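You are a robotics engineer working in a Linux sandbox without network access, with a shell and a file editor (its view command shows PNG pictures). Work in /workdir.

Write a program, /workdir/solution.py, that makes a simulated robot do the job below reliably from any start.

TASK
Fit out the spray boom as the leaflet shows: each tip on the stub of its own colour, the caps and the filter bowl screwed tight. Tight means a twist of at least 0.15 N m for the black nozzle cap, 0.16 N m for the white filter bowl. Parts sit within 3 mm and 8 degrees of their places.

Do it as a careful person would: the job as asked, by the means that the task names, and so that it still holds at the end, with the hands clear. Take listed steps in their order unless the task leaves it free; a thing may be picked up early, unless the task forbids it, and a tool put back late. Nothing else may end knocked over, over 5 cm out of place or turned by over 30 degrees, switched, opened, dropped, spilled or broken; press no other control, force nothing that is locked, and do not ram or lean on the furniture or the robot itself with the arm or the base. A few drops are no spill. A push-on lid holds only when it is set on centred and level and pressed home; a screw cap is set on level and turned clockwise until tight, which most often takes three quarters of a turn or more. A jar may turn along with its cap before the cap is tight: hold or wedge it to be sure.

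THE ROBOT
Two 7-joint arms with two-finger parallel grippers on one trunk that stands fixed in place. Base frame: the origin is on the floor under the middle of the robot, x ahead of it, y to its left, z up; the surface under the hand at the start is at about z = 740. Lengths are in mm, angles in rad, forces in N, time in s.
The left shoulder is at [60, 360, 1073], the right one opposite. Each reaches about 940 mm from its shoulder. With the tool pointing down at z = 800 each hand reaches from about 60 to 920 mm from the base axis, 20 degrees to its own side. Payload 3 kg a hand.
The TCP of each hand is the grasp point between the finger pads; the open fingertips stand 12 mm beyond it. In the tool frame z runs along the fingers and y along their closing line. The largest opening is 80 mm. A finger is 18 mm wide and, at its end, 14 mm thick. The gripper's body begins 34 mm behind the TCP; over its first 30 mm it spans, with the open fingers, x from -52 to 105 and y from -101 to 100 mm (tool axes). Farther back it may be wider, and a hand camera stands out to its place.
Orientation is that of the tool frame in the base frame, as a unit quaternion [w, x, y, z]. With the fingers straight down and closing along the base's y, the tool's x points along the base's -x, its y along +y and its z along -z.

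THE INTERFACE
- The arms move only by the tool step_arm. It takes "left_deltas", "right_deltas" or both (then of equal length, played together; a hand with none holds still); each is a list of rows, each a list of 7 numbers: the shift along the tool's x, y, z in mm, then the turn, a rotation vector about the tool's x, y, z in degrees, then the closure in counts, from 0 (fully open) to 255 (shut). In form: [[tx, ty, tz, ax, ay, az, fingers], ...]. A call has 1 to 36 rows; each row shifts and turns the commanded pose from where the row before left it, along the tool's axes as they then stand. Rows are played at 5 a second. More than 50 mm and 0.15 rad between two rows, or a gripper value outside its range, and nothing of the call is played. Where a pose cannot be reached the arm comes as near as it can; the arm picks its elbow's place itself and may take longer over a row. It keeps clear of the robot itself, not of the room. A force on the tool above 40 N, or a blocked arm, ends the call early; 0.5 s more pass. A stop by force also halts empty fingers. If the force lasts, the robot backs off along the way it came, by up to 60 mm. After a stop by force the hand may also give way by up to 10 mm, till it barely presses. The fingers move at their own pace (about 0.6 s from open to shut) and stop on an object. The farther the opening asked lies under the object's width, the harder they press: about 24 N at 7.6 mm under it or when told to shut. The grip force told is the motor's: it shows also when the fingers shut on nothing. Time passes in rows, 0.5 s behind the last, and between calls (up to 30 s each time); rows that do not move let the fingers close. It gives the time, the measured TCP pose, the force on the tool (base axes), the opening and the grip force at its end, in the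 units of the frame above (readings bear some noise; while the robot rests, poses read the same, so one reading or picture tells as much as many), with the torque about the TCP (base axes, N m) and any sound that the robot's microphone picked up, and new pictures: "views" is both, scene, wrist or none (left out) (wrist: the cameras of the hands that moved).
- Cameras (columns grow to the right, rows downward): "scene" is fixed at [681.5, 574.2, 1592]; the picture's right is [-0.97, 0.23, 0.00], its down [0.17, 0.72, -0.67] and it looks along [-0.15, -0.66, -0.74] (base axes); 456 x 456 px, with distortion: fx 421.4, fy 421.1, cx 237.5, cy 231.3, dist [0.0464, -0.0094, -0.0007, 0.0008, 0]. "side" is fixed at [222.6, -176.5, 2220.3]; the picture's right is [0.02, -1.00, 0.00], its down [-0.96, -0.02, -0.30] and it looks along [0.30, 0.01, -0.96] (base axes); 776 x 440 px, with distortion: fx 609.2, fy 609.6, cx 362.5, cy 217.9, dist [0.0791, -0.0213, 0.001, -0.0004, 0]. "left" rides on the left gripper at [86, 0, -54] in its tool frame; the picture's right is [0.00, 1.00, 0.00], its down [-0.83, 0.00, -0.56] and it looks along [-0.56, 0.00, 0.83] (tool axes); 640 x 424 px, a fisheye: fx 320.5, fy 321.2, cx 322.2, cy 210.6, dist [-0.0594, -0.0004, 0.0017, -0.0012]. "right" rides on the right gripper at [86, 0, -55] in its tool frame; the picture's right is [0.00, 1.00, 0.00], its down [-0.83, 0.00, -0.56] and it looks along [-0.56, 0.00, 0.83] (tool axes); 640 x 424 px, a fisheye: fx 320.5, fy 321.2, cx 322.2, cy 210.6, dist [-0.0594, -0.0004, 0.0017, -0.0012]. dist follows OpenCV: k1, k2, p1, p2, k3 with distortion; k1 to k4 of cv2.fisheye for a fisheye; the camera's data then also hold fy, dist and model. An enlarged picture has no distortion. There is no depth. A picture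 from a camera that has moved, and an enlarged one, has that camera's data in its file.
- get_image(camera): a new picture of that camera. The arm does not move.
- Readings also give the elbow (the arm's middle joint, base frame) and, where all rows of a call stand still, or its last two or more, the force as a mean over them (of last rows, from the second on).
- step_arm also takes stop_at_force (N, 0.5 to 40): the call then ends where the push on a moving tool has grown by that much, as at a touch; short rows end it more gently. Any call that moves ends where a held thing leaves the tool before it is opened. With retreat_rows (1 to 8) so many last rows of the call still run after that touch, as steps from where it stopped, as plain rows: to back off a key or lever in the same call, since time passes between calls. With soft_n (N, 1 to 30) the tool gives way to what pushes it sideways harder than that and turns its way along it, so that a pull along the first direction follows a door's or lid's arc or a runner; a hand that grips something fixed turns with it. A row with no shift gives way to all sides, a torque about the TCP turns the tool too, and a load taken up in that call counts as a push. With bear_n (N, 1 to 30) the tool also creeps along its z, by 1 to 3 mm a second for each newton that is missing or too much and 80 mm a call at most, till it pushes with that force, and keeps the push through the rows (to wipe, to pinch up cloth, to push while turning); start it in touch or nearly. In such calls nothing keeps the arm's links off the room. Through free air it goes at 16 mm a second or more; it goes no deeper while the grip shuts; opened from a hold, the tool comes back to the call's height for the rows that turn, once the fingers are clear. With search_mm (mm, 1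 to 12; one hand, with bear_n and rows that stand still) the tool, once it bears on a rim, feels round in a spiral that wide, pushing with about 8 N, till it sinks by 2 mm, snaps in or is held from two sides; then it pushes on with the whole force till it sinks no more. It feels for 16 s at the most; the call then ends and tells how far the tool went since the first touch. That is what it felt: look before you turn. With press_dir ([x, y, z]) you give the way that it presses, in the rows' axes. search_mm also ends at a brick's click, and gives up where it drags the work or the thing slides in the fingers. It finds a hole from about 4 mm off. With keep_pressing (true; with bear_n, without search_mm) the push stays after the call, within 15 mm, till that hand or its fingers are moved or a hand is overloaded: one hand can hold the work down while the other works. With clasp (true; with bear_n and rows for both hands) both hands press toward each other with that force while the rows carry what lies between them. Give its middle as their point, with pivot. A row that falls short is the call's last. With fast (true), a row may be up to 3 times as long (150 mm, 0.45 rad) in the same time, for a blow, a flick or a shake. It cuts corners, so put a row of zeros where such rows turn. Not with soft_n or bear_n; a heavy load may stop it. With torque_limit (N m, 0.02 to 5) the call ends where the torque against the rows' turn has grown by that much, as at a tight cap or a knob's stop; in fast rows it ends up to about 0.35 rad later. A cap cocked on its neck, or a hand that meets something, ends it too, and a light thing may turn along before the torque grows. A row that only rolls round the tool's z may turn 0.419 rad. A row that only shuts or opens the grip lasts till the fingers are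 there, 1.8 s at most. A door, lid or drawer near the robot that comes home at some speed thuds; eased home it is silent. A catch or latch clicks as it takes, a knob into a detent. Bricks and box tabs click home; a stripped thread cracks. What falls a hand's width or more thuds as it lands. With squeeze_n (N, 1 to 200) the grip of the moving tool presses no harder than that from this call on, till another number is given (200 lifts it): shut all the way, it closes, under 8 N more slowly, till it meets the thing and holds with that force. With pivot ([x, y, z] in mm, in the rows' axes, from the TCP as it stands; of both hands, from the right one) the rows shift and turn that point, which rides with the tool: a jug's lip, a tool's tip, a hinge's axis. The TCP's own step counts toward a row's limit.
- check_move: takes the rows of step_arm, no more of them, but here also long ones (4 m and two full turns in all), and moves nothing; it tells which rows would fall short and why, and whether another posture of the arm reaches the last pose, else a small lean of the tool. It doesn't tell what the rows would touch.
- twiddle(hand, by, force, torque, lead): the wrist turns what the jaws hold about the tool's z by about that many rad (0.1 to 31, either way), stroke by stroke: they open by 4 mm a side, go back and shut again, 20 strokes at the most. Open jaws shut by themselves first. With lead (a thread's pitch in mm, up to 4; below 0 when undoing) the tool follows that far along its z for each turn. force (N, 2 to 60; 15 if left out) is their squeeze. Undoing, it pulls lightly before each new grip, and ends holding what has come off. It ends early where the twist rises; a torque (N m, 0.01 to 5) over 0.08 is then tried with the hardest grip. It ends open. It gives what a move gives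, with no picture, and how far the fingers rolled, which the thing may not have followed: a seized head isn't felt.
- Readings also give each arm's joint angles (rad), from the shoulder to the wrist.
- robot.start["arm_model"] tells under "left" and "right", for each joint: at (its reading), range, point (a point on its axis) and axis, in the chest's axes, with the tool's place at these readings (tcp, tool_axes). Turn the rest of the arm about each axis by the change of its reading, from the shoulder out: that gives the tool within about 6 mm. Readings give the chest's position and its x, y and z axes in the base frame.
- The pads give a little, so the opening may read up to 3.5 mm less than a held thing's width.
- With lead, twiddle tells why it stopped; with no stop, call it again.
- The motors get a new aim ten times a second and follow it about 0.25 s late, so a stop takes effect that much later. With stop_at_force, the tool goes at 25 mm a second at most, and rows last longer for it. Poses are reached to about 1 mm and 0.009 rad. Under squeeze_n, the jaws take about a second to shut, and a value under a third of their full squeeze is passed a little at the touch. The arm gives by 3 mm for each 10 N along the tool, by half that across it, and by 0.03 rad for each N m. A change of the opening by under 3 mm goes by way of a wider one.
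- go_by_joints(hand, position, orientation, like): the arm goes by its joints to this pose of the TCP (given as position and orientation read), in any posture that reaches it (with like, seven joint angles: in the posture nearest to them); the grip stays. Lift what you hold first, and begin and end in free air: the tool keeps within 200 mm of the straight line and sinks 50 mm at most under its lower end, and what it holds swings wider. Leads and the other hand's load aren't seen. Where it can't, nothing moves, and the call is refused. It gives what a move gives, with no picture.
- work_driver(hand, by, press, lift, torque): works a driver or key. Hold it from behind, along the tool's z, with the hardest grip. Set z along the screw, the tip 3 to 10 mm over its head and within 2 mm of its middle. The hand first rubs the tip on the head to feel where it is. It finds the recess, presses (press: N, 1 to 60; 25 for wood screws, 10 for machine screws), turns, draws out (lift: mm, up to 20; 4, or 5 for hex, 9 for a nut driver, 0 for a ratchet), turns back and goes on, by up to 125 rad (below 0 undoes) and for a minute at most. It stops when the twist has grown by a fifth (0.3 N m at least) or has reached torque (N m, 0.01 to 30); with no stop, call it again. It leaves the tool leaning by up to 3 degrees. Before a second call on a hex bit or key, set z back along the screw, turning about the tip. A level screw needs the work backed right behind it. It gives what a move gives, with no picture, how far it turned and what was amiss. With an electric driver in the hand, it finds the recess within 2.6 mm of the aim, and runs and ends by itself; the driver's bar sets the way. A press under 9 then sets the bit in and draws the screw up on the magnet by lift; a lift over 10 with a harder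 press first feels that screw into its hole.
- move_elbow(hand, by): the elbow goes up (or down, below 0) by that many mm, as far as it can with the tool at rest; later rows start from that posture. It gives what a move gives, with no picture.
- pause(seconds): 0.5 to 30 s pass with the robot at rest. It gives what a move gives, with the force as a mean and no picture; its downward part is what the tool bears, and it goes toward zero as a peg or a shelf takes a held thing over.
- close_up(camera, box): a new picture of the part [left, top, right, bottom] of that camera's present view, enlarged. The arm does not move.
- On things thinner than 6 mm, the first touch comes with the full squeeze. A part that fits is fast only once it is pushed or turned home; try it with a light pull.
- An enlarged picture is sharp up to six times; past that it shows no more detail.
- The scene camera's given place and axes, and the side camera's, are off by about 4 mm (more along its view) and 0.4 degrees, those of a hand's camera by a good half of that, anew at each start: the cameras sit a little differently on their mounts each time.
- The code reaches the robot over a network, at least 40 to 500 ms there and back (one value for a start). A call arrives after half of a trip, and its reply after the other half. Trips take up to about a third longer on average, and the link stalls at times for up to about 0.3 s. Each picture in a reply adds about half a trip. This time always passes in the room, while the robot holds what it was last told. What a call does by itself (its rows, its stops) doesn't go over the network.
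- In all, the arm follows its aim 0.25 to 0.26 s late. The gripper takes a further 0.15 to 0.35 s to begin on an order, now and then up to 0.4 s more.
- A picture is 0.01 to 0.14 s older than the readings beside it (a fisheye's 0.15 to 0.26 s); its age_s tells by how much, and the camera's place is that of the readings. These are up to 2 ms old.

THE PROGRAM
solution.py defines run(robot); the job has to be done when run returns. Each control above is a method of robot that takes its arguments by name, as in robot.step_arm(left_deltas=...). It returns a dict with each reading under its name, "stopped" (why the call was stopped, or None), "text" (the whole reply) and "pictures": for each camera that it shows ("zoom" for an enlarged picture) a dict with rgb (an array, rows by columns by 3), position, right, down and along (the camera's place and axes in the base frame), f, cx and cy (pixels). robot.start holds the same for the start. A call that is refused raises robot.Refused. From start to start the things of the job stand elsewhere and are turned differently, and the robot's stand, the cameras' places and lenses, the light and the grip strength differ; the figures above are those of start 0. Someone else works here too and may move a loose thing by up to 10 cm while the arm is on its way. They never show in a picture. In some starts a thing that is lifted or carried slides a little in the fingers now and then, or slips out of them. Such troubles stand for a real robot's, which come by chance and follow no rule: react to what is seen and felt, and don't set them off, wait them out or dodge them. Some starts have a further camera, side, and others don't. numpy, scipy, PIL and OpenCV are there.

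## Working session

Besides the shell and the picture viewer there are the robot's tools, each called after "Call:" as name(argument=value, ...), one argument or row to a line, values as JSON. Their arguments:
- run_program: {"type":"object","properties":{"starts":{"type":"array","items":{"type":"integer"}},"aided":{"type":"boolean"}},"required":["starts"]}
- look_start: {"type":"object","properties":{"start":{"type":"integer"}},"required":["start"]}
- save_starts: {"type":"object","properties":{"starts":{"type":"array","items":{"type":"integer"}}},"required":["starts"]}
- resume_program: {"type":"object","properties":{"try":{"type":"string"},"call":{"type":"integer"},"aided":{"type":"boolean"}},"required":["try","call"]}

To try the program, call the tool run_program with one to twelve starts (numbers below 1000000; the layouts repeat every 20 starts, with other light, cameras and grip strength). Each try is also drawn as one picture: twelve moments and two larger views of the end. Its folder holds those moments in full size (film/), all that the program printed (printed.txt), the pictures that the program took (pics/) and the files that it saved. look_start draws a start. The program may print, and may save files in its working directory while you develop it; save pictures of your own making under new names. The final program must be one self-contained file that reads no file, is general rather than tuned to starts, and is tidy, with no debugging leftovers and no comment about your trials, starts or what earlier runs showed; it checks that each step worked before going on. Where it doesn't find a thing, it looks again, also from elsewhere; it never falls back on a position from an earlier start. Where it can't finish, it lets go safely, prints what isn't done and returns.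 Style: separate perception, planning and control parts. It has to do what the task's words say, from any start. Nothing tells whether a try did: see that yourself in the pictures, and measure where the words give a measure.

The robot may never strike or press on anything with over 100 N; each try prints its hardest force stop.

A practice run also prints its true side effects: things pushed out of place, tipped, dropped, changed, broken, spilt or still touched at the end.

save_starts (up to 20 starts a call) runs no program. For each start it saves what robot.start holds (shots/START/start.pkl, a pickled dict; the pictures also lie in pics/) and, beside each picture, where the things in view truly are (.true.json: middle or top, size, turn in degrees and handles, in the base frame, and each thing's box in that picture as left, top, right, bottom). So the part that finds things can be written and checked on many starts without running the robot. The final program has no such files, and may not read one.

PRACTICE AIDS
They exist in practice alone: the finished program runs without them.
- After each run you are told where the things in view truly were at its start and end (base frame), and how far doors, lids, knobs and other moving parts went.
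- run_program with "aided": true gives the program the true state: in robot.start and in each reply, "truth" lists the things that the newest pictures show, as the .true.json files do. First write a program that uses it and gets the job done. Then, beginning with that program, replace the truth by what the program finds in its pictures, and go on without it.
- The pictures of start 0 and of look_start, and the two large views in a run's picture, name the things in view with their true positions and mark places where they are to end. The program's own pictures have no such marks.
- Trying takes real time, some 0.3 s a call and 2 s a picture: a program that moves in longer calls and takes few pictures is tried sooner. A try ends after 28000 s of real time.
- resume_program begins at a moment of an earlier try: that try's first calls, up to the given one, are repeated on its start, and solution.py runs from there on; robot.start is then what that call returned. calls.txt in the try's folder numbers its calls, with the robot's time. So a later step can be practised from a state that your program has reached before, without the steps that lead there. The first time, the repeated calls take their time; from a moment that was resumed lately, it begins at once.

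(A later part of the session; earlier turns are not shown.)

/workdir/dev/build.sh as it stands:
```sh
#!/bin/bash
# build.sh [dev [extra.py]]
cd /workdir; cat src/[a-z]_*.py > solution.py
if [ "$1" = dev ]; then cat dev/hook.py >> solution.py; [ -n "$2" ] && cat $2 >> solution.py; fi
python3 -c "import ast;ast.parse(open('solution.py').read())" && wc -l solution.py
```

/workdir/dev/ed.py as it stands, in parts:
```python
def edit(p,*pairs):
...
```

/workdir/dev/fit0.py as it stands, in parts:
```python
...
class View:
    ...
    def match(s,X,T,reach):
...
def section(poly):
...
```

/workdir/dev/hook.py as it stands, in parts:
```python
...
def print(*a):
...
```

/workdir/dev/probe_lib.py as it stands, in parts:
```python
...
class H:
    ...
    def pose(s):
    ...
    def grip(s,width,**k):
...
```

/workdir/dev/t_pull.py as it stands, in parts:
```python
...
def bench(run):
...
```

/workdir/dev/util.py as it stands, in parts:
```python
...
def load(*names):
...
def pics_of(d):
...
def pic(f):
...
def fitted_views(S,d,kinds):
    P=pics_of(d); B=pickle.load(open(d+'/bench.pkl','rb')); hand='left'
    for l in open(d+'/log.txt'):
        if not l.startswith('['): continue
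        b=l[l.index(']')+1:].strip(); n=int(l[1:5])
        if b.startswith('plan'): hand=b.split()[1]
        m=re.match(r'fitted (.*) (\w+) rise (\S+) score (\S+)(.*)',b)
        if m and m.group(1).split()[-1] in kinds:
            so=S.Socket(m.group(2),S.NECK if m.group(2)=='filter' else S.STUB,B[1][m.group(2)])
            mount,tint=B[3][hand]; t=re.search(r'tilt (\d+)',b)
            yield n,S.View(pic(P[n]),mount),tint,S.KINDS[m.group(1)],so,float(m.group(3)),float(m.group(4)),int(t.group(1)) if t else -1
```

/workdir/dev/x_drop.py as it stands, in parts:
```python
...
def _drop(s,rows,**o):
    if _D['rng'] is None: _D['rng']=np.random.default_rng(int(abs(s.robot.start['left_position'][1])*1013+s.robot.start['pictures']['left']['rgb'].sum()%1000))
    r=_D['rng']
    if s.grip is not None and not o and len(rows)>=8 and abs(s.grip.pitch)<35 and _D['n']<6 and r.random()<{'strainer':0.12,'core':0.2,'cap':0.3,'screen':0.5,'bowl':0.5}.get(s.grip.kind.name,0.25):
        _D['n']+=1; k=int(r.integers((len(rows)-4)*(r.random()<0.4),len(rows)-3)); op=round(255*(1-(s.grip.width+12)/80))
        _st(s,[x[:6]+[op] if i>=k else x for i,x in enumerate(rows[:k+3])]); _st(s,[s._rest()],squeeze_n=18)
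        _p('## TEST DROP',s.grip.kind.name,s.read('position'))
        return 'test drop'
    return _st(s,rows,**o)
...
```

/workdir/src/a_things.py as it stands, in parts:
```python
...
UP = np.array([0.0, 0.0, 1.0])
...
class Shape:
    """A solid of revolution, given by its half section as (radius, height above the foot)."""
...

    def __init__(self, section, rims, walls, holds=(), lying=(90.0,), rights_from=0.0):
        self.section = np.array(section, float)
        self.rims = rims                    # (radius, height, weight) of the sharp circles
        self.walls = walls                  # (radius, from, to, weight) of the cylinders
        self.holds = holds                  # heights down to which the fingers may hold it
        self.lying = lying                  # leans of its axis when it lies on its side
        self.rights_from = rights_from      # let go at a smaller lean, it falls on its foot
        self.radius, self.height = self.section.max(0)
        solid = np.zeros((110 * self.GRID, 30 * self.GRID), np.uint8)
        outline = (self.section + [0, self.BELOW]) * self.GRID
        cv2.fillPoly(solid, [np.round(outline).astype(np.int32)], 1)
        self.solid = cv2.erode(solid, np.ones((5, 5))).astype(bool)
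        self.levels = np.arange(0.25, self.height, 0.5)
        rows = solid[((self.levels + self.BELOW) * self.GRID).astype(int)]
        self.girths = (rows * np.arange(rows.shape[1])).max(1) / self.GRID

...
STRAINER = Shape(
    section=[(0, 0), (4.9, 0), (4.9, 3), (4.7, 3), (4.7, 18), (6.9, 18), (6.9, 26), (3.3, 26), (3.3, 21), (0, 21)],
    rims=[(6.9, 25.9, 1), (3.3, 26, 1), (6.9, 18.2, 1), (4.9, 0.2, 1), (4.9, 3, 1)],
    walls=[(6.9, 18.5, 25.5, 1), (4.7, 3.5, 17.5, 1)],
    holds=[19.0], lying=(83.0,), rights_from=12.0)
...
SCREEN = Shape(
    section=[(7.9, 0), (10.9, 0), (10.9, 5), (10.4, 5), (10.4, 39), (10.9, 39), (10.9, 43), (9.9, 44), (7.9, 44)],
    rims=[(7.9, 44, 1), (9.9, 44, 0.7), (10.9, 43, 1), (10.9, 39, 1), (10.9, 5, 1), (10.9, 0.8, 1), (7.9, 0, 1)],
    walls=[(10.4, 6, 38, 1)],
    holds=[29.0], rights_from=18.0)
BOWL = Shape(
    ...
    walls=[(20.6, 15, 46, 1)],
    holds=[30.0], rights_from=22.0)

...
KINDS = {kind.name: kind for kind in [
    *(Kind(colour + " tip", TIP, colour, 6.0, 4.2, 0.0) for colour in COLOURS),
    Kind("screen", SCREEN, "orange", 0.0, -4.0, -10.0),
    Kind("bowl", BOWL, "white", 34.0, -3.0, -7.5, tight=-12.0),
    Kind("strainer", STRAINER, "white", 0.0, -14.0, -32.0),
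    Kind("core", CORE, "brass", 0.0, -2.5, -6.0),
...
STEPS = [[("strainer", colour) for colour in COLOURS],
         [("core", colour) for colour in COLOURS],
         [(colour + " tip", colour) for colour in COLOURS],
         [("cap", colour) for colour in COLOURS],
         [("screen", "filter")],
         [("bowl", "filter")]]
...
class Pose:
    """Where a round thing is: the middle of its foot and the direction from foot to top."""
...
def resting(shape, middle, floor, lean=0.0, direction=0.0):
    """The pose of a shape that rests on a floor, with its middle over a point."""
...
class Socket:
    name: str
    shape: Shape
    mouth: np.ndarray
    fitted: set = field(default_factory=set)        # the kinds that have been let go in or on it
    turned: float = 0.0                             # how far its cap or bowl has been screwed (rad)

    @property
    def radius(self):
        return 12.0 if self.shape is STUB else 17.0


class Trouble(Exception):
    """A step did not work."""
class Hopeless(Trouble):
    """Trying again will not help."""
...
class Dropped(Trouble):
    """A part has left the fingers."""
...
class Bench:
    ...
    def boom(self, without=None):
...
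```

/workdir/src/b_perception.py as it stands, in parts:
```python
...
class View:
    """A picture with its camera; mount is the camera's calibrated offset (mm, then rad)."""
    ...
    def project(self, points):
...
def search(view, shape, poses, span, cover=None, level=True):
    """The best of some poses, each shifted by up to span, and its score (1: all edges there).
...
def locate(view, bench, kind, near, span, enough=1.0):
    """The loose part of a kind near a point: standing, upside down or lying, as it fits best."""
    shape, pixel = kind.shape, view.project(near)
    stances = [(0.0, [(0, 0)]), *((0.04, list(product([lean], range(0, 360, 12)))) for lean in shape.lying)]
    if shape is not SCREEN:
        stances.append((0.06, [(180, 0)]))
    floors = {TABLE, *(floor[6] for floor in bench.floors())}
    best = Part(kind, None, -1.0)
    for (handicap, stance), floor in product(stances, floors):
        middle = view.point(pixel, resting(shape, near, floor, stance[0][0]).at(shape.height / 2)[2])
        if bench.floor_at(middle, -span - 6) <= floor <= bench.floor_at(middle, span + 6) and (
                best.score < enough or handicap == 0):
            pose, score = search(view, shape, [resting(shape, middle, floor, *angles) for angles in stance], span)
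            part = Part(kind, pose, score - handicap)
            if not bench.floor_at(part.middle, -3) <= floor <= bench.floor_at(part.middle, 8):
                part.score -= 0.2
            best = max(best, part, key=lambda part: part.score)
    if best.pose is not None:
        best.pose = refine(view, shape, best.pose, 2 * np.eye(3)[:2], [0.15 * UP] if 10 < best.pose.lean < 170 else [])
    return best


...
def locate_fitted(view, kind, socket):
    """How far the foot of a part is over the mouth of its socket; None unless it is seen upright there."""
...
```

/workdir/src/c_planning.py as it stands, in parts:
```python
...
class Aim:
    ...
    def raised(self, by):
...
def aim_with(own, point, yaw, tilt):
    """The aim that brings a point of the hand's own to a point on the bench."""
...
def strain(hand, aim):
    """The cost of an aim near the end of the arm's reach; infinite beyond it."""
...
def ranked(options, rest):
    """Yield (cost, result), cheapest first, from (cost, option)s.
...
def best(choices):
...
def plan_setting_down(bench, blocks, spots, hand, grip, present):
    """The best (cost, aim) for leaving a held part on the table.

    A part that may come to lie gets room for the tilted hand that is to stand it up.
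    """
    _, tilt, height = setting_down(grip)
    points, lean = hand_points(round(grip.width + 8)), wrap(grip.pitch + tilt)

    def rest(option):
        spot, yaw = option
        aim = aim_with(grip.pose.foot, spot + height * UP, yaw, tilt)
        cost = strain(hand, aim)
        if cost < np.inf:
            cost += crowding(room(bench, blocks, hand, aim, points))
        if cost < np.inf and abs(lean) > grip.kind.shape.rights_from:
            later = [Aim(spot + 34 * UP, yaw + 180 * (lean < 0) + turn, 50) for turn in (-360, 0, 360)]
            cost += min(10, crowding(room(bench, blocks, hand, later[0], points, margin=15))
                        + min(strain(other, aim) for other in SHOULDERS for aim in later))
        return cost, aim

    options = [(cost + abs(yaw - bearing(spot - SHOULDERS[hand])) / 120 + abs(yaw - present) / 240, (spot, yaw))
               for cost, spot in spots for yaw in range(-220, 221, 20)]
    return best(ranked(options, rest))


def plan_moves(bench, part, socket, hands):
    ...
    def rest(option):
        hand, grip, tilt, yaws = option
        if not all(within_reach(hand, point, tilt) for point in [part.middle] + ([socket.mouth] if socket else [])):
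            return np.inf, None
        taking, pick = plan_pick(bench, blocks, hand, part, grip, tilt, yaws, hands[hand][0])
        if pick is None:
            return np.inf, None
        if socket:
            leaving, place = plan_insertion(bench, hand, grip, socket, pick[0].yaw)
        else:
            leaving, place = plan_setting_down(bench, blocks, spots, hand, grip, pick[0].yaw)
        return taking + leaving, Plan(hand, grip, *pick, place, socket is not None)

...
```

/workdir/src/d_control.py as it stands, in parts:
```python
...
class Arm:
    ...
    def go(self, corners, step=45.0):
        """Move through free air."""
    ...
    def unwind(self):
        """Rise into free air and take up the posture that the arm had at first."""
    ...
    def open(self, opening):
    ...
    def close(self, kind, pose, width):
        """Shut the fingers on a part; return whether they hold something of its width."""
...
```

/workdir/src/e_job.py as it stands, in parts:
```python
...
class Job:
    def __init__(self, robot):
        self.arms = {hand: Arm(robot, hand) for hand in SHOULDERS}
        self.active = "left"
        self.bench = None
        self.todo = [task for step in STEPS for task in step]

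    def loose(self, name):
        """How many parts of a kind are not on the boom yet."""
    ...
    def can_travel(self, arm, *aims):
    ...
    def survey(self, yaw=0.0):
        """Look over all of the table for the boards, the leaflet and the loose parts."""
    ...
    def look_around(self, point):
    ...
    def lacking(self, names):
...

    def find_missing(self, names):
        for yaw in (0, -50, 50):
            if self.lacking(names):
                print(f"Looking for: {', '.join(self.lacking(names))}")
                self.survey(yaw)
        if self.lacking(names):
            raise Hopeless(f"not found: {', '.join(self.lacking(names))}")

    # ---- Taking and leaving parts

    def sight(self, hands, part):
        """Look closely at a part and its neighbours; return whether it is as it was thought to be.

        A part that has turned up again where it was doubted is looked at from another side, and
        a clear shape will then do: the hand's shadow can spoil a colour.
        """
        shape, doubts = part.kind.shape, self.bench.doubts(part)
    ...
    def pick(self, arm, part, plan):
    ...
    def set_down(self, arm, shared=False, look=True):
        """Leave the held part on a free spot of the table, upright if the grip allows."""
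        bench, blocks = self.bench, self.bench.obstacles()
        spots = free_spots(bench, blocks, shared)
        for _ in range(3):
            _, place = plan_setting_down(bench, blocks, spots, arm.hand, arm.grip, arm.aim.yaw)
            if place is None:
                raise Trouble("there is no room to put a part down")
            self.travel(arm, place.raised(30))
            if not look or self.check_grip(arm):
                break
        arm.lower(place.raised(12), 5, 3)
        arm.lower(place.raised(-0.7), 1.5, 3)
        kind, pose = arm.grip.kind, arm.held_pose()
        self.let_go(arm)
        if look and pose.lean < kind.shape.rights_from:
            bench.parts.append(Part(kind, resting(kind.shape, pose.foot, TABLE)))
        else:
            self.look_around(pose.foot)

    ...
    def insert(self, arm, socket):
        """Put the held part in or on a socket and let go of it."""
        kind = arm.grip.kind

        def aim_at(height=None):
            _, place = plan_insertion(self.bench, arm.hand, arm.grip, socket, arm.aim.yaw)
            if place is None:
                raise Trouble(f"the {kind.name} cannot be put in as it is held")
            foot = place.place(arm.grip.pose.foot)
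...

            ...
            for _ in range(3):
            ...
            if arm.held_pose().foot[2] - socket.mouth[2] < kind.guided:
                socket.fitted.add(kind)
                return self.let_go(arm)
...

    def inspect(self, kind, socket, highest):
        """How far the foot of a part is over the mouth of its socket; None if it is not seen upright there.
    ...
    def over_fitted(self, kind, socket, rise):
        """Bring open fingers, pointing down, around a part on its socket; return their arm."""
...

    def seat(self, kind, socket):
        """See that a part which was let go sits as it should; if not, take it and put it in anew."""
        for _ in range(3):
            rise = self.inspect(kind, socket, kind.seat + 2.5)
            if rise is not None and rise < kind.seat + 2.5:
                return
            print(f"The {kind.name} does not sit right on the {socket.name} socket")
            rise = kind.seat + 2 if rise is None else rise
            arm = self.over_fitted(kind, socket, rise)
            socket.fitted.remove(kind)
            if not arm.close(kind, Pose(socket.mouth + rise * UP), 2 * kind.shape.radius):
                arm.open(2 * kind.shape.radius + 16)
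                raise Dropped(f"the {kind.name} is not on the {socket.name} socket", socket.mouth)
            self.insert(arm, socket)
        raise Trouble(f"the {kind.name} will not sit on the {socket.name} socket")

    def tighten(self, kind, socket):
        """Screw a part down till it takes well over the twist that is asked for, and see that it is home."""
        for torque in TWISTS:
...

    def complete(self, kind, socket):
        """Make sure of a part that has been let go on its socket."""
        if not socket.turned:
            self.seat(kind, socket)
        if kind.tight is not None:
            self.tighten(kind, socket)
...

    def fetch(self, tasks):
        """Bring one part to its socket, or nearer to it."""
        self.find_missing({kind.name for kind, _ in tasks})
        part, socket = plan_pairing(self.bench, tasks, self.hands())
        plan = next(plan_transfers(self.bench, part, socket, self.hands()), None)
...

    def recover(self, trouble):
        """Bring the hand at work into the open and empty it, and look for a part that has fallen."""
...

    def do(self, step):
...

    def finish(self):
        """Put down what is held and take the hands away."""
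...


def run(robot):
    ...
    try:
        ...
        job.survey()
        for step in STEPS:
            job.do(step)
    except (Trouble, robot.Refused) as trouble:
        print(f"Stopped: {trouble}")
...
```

View /workdir/dev/m.png

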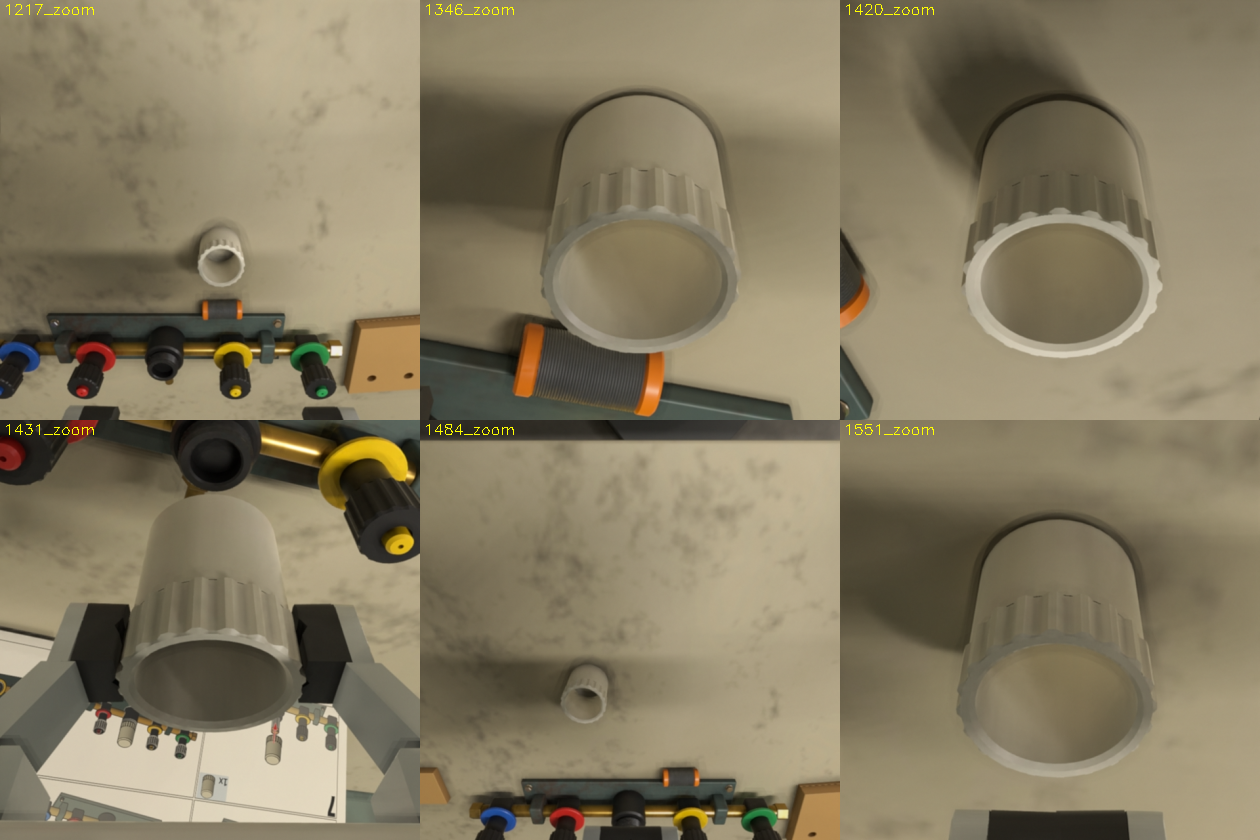

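```bash
cd /workdir; cat > dev/t_inv.py <<'EOF'
import sys; sys.path.insert(0,'dev')
from util import *
S=load()
def sights(d,kind):
    P=pics_of(d); B=pickle.load(open(d+'/bench.pkl','rb'))
    for l in open(d+'/log.txt'):
        m=re.match(r'\[ *(\d+).*\] sight (\w+) (\w+) '+kind+r' \[([^]]*)\] lean (\d+)',l)
        if m:
            n=int(m.group(1)); ks=[k for k in P if k<=n and json.load(open(P[k][:-4]+'.json'))['f']>600]
            yield P[max(ks)],S.View(pic(P[max(ks)]),B[3][m.group(3)][0]),np.array(m.group(4).split(),float),int(m.group(5)),B[3][m.group(3)][1]
if __name__=='__main__':
  import itertools
  data=[]
  for d in sorted(glob.glob('runs/02[3-9]_*')+glob.glob('runs/03*')):
    if not os.path.exists(d+'/bench.pkl'): continue
    for f,v,m,lean,tint in sights(d,'bowl'):
        if lean==90: continue
        data.append((f,v,m,tint))
  def run(sh):
    out=[]
    for f,v,m,tint in data:
        r=[S.search(v,sh,[S.resting(sh,m,m[2]-25,l)],9) for l in (0,180)]
        out.append((r[1][1]-r[0][1],r[0][1],r[1][1],f))
    out.sort(reverse=True)
    for o in out[:12]: print('%.2f up %.2f inv %.2f %s'%o)
    print(len(out),np.percentile([o[1] for o in out],[0,10,50]))
  run(S.BOWL)
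  B=S.BOWL
  run(S.Shape(B.section,[(18, 50.2, 1), (20.6, 47.2, 1), (21, 0.5, 0.7), (17.4, 0, 1),(21,14,0.7)],B.walls))
EOF
python3 dev/t_inv.py
```

```text
0.15 up 0.51 inv 0.66 runs/031_start76/pics/1551_zoom.png
0.10 up 0.70 inv 0.80 runs/031_start76/pics/1640_zoom.png
0.09 up 0.70 inv 0.79 runs/031_start76/pics/1626_zoom.png
0.06 up 0.70 inv 0.76 runs/031_start76/pics/1420_zoom.png
0.05 up 0.62 inv 0.67 runs/031_start76/pics/1346_zoom.png
0.02 up 0.48 inv 0.51 runs/023_start2/pics/713_zoom.png
-0.04 up 0.55 inv 0.52 runs/031_start76/pics/1690_zoom.png
-0.04 up 0.62 inv 0.57 runs/026_start23/pics/645_zoom.png
-0.05 up 0.75 inv 0.70 runs/023_start17/pics/763_zoom.png
-0.05 up 0.74 inv 0.69 runs/023_start13/pics/764_zoom.png
-0.05 up 0.65 inv 0.59 runs/023_start3/pics/897_zoom.png
-0.06 up 0.74 inv 0.68 runs/030_start64/pics/975_zoom.png
32 [0.48 0.61 0.7 ]
0.14 up 0.48 inv 0.62 runs/031_start76/pics/1551_zoom.png
0.11 up 0.64 inv 0.75 runs/031_start76/pics/1640_zoom.png
0.11 up 0.63 inv 0.74 runs/031_start76/pics/1626_zoom.png
0.08 up 0.64 inv 0.72 runs/031_start76/pics/1420_zoom.png
0.03 up 0.57 inv 0.59 runs/031_start76/pics/1346_zoom.png
-0.00 up 0.46 inv 0.46 runs/023_start2/pics/713_zoom.png
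-0.05 up 0.57 inv 0.52 runs/026_start23/pics/645_zoom.png
-0.05 up 0.66 inv 0.61 runs/030_start64/pics/975_zoom.png
-0.05 up 0.59 inv 0.54 runs/023_start3/pics/897_zoom.png
-0.05 up 0.69 inv 0.63 runs/023_start17/pics/763_zoom.png
-0.06 up 0.53 inv 0.47 runs/031_start76/pics/1690_zoom.png
-0.06 up 0.69 inv 0.63 runs/026_start32/pics/814_zoom.png
32 [0.46 0.57 0.64]
```

```bash
cd /workdir; tail -8 dev/util.py; cat > dev/t_neg.py <<'EOF'
import sys; sys.path.insert(0,'dev')
from util import *
from collections import defaultdict
S=load(); R=defaultdict(list)
nxt={'strainer':'core','core':'red tip','tip':'cap','screen':'bowl'}
for d in sorted(glob.glob('runs/026_*')+glob.glob('runs/03*')):
    if not os.path.exists(d+'/bench.pkl'): continue
    P=pics_of(d); B=pickle.load(open(d+'/bench.pkl','rb')); hand='left'
    for l in open(d+'/log.txt'):
        if not l.startswith('['): continue
        b=l[l.index(']')+1:].strip(); n=int(l[1:5])
        if b.startswith('plan'): hand=b.split()[1]
        m=re.match(r'fitted (.*) (\w+) rise (\S+) score (\S+)(.*)',b)
        if m and m.group(1).split()[-1] in nxt and float(m.group(3))<50:
            so=S.Socket(m.group(2),S.NECK if m.group(2)=='filter' else S.STUB,B[1][m.group(2)])
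            k=nxt[m.group(1).split()[-1]]; v=S.View(pic(P[n]),B[3][hand][0])
            r=S.locate_fitted(v,S.KINDS[k],so); R[k].append(r)
            if r is not None: print(k,r,P[n])
    for n in list(P)[6:24]:
        p=pic(P[n])
        for name,mouth in B[1].items():
            v=S.View(p,B[3]['right' if list(P).index(n)<15 else 'left'][0])
            if p['f']>700 and np.linalg.norm(v.project(mouth)-320)<120:
                k='screen' if name=='filter' else 'strainer'
                r=S.locate_fitted(v,S.KINDS[k],S.Socket(name,S.NECK if name=='filter' else S.STUB,mouth)); R[k].append(r)
                if r is not None: print(k,r,P[n])
print({k:(sum(x is not None for x in r),len(r)) for k,r in R.items()})
EOF
timeout 560 python3 dev/t_neg.py | tail -40
```

```text
        if not l.startswith('['): continue
        b=l[l.index(']')+1:].strip(); n=int(l[1:5])
        if b.startswith('plan'): hand=b.split()[1]
        m=re.match(r'fitted (.*) (\w+) rise (\S+) score (\S+)(.*)',b)
        if m and m.group(1).split()[-1] in kinds:
            so=S.Socket(m.group(2),S.NECK if m.group(2)=='filter' else S.STUB,B[1][m.group(2)])
            mount,tint=B[3][hand]; t=re.search(r'tilt (\d+)',b)
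            yield n,S.View(pic(P[n]),mount),tint,S.KINDS[m.group(1)],so,float(m.group(3)),float(m.group(4)),int(t.group(1)) if t else -1
core -7.066605870702006 runs/030_start72/pics/285_zoom.pngTraceback (most recent call last):
  File "/workdir/dev/t_neg.py", line 16, in <module>
    k=nxt[m.group(1).split()[-1]]; v=S.View(pic(P[n]),B[3][hand][0])
                                                ~^^^
KeyError: 453
```

```bash
cd /workdir; sed -i "s/and float(m.group(3))<50:/and float(m.group(3))<50 and n in P:/" dev/t_neg.py; timeout 570 python3 dev/t_neg.py | tail -40
```

```text
core -7.066605870702006 runs/030_start72/pics/285_zoom.png
{'core': (1, 94), 'red tip': (0, 82), 'cap': (0, 77), 'bowl': (0, 17), 'strainer': (0, 361), 'screen': (0, 104)}
```

```bash
cd /workdir; cat > /tmp/e4.py <<'EOF'
import sys; sys.path.insert(0,'/workdir/dev'); from ed import edit
edit('src/a_things.py',
('lying=(90.0,), rights_from=0.0):','lying=(90.0,), rights_from=0.0, upended=0.06):'),
('''        self.radius, self.height = self.section.max(0)
''','''        self.upended = upended              # how much better it must match upside down; None: no matter
        self.radius, self.height = self.section.max(0)
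'''),
('holds=[29.0], rights_from=18.0)','holds=[29.0], rights_from=18.0, upended=None)'),
('holds=[30.0], rights_from=22.0)','holds=[30.0], rights_from=22.0, upended=0.035)'),
('''    fitted: set = field(default_factory=set)        # the kinds that have been let go in or on it
''','''    fitted: list = field(default_factory=list)      # the kinds that have been let go in or on it, in turn
'''))
edit('src/b_perception.py',
('''    if shape is not SCREEN:
        stances.append((0.06, [(180, 0)]))
''','''    if shape.upended is not None:
        stances.append((shape.upended, [(180, 0)]))
'''))
edit('src/c_planning.py',
('''    """The best (cost, aim) for leaving a held part on the table.
''','''    """The (cost, aim)s, best first, for leaving a held part on the table.
'''),
('''        aim = aim_with(grip.pose.foot, spot + height * UP, yaw, tilt)
        cost = strain(hand, aim)
''','''        aim = aim_with(grip.pose.foot, spot + height * UP, yaw, tilt)
        cost = max(strain(hand, aim), strain(hand, aim.raised(80)))
'''),
('''               for cost, spot in spots for yaw in range(-220, 221, 20)]
    return best(ranked(options, rest))
''','''               for cost, spot in spots for yaw in range(-220, 221, 20)]
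    return ranked(options, rest)
'''),
('leaving, place = plan_setting_down(bench, blocks, spots, hand, grip, pick[0].yaw)','leaving, place = best(plan_setting_down(bench, blocks, spots, hand, grip, pick[0].yaw))'))
edit('src/e_job.py',
('''        self.todo = [task for step in STEPS for task in step]
''','''        self.todo = [task for step in STEPS for task in step]
        self.fall = None        # where a part has fallen, till the boom has been looked over
'''),
(('    def find_missing(self, names):','    # ---- Taking and leaving parts'),
'''    def find_missing(self, tasks):
        """Look for lacking parts: in a socket that one has fallen over, then all over the table."""
        names = sorted({kind.name for kind, _ in tasks})
        for kind, socket in tasks:
            if self.fall is not None and np.hypot(*(socket.mouth - self.fall)[:2]) < 40 and self.lacking([kind.name]):
                socket.fitted.append(kind)
                self.seat(kind, socket)
        for yaw in (0, -50, 50):
            if self.lacking(names):
                print(f"Looking for: {', '.join(self.lacking(names))}")
                self.survey(yaw)
        if self.lacking(names):
            raise Hopeless(f"not found: {', '.join(self.lacking(names))}")

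'''),
('''            _, place = plan_setting_down(bench, blocks, spots, arm.hand, arm.grip, arm.aim.yaw)
''','''            places = islice(plan_setting_down(bench, blocks, spots, arm.hand, arm.grip, arm.aim.yaw), 20)
            place = next((aim for _, aim in places if self.can_travel(arm, aim.raised(30), aim)), None)
'''),
('socket.fitted.add(kind)','socket.fitted.append(kind)'),
(('    def seat(self, kind, socket):','    def tighten('),
'''    def seat(self, kind, socket):
        """See that a part sits as it should, or take it and put it in anew; return whether it is there at all."""
        for _ in range(3):
            rise = self.inspect(kind, socket, kind.seat + 2.5)
            if rise is not None and rise < kind.seat + 2.5:
                return True
            print(f"The {kind.name} is not seen to sit right on the {socket.name} socket")
            rise = kind.seat + 2 if rise is None else rise
            arm = self.over_fitted(kind, socket, rise)
            socket.fitted.remove(kind)
            if not arm.close(kind, Pose(socket.mouth + rise * UP), 2 * kind.shape.radius):
                arm.open(2 * kind.shape.radius + 16)
                arm.go([arm.aim.raised(24)], 8)
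                return False
            self.insert(arm, socket)
        raise Trouble(f"the {kind.name} will not sit on the {socket.name} socket")

'''),
('''        if not socket.turned:
            self.seat(kind, socket)
''','''        if not socket.turned and not self.seat(kind, socket):
            raise Dropped(f"the {kind.name} is not on the {socket.name} socket", socket.mouth)
'''),
('''        self.find_missing({kind.name for kind, _ in tasks})
        part, socket''','''        part, socket'''),
(('    def recover(self, trouble):','    def finish(self):'),
'''    # ---- Keeping order

    def review(self):
        """A falling part can knock another one off: have those looked at again that stand loose on the boom."""
        self.fall = None
        for socket in self.bench.sockets.values():
            for kind in socket.fitted[-1:]:
                if not socket.turned and kind.shape is not STRAINER and (kind.name, socket.name) not in self.todo:
                    self.todo.append((kind.name, socket.name))

    def advance(self):
        """Do the next thing that the first unfinished step needs."""
        step = next(step for step in STEPS if any(task in self.todo for task in step))
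        tasks = [(KINDS[kind], self.bench.sockets[socket]) for kind, socket in step if (kind, socket) in self.todo]
        begun = [(kind, socket) for kind, socket in tasks if kind in socket.fitted]
        if begun:
            self.complete(*begun[0])
        elif self.lacking([kind.name for kind, _ in tasks]):
            self.find_missing(tasks)
        elif self.fall is not None:
            self.review()
        else:
            self.fetch(tasks)

    def recover(self, trouble):
        """Bring the hand at work into the open and empty it, and look for a part that has fallen."""
        arm = self.arms[self.active]
        if isinstance(trouble, Dropped):
            self.fall = trouble.position
        arm.unwind()
        if arm.grip is not None:
            self.set_down(arm, look=False)
        if isinstance(trouble, Dropped):
            self.look_around(trouble.position)

    def fit_next(self):
        """Work, and get over troubles, till one more part is fitted."""
        before, trouble, troubles = len(self.todo), None, 0
        for _ in range(60):
            try:
                if trouble is not None:
                    self.recover(trouble)
                    trouble = None
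                self.advance()
            except Hopeless:
                raise
            except Trouble as new:
                print(f"Trouble: {new}")
                trouble, troubles = new, troubles + 1
            if len(self.todo) < before:
                return
            if troubles > 12:
                break
        raise Trouble("too many things went wrong")

'''),
('''        for step in STEPS:
            job.do(step)
''','''        while job.todo:
            job.fit_next()
'''))
EOF
python3 /tmp/e4.py; grep -n "fitted" src/*.py | grep -v "locate_fitted\|over_fitted"; awk 'length>120{print FILENAME": "FNR}' src/*.py
```

```text
src/a_things.py:208:    fitted: list = field(default_factory=list)      # the kinds that have been let go in or on it, in turn
src/a_things.py:287:                       for kind in socket.fitted if socket is not without]
src/e_job.py:17:        return sum(kind == name and KINDS[kind] not in self.bench.sockets[socket].fitted for kind, socket in self.todo)
src/e_job.py:139:                socket.fitted.append(kind)
src/e_job.py:276:                socket.fitted.append(kind)
src/e_job.py:317:            socket.fitted.remove(kind)
src/e_job.py:377:            for kind in socket.fitted[-1:]:
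src/e_job.py:385:        begun = [(kind, socket) for kind, socket in tasks if kind in socket.fitted]
src/e_job.py:407:        """Work, and get over troubles, till one more part is fitted."""
src/e_job.py:452:        print("The boom is fitted out")
```

```bash
cd /workdir; dev/build.sh dev dev/x_drop.py; python3 - <<'EOF'
import sys; sys.path.insert(0,'dev')
from util import *
S=load(); print('ok')
EOF
```

```text
2063 solution.py
ok
```

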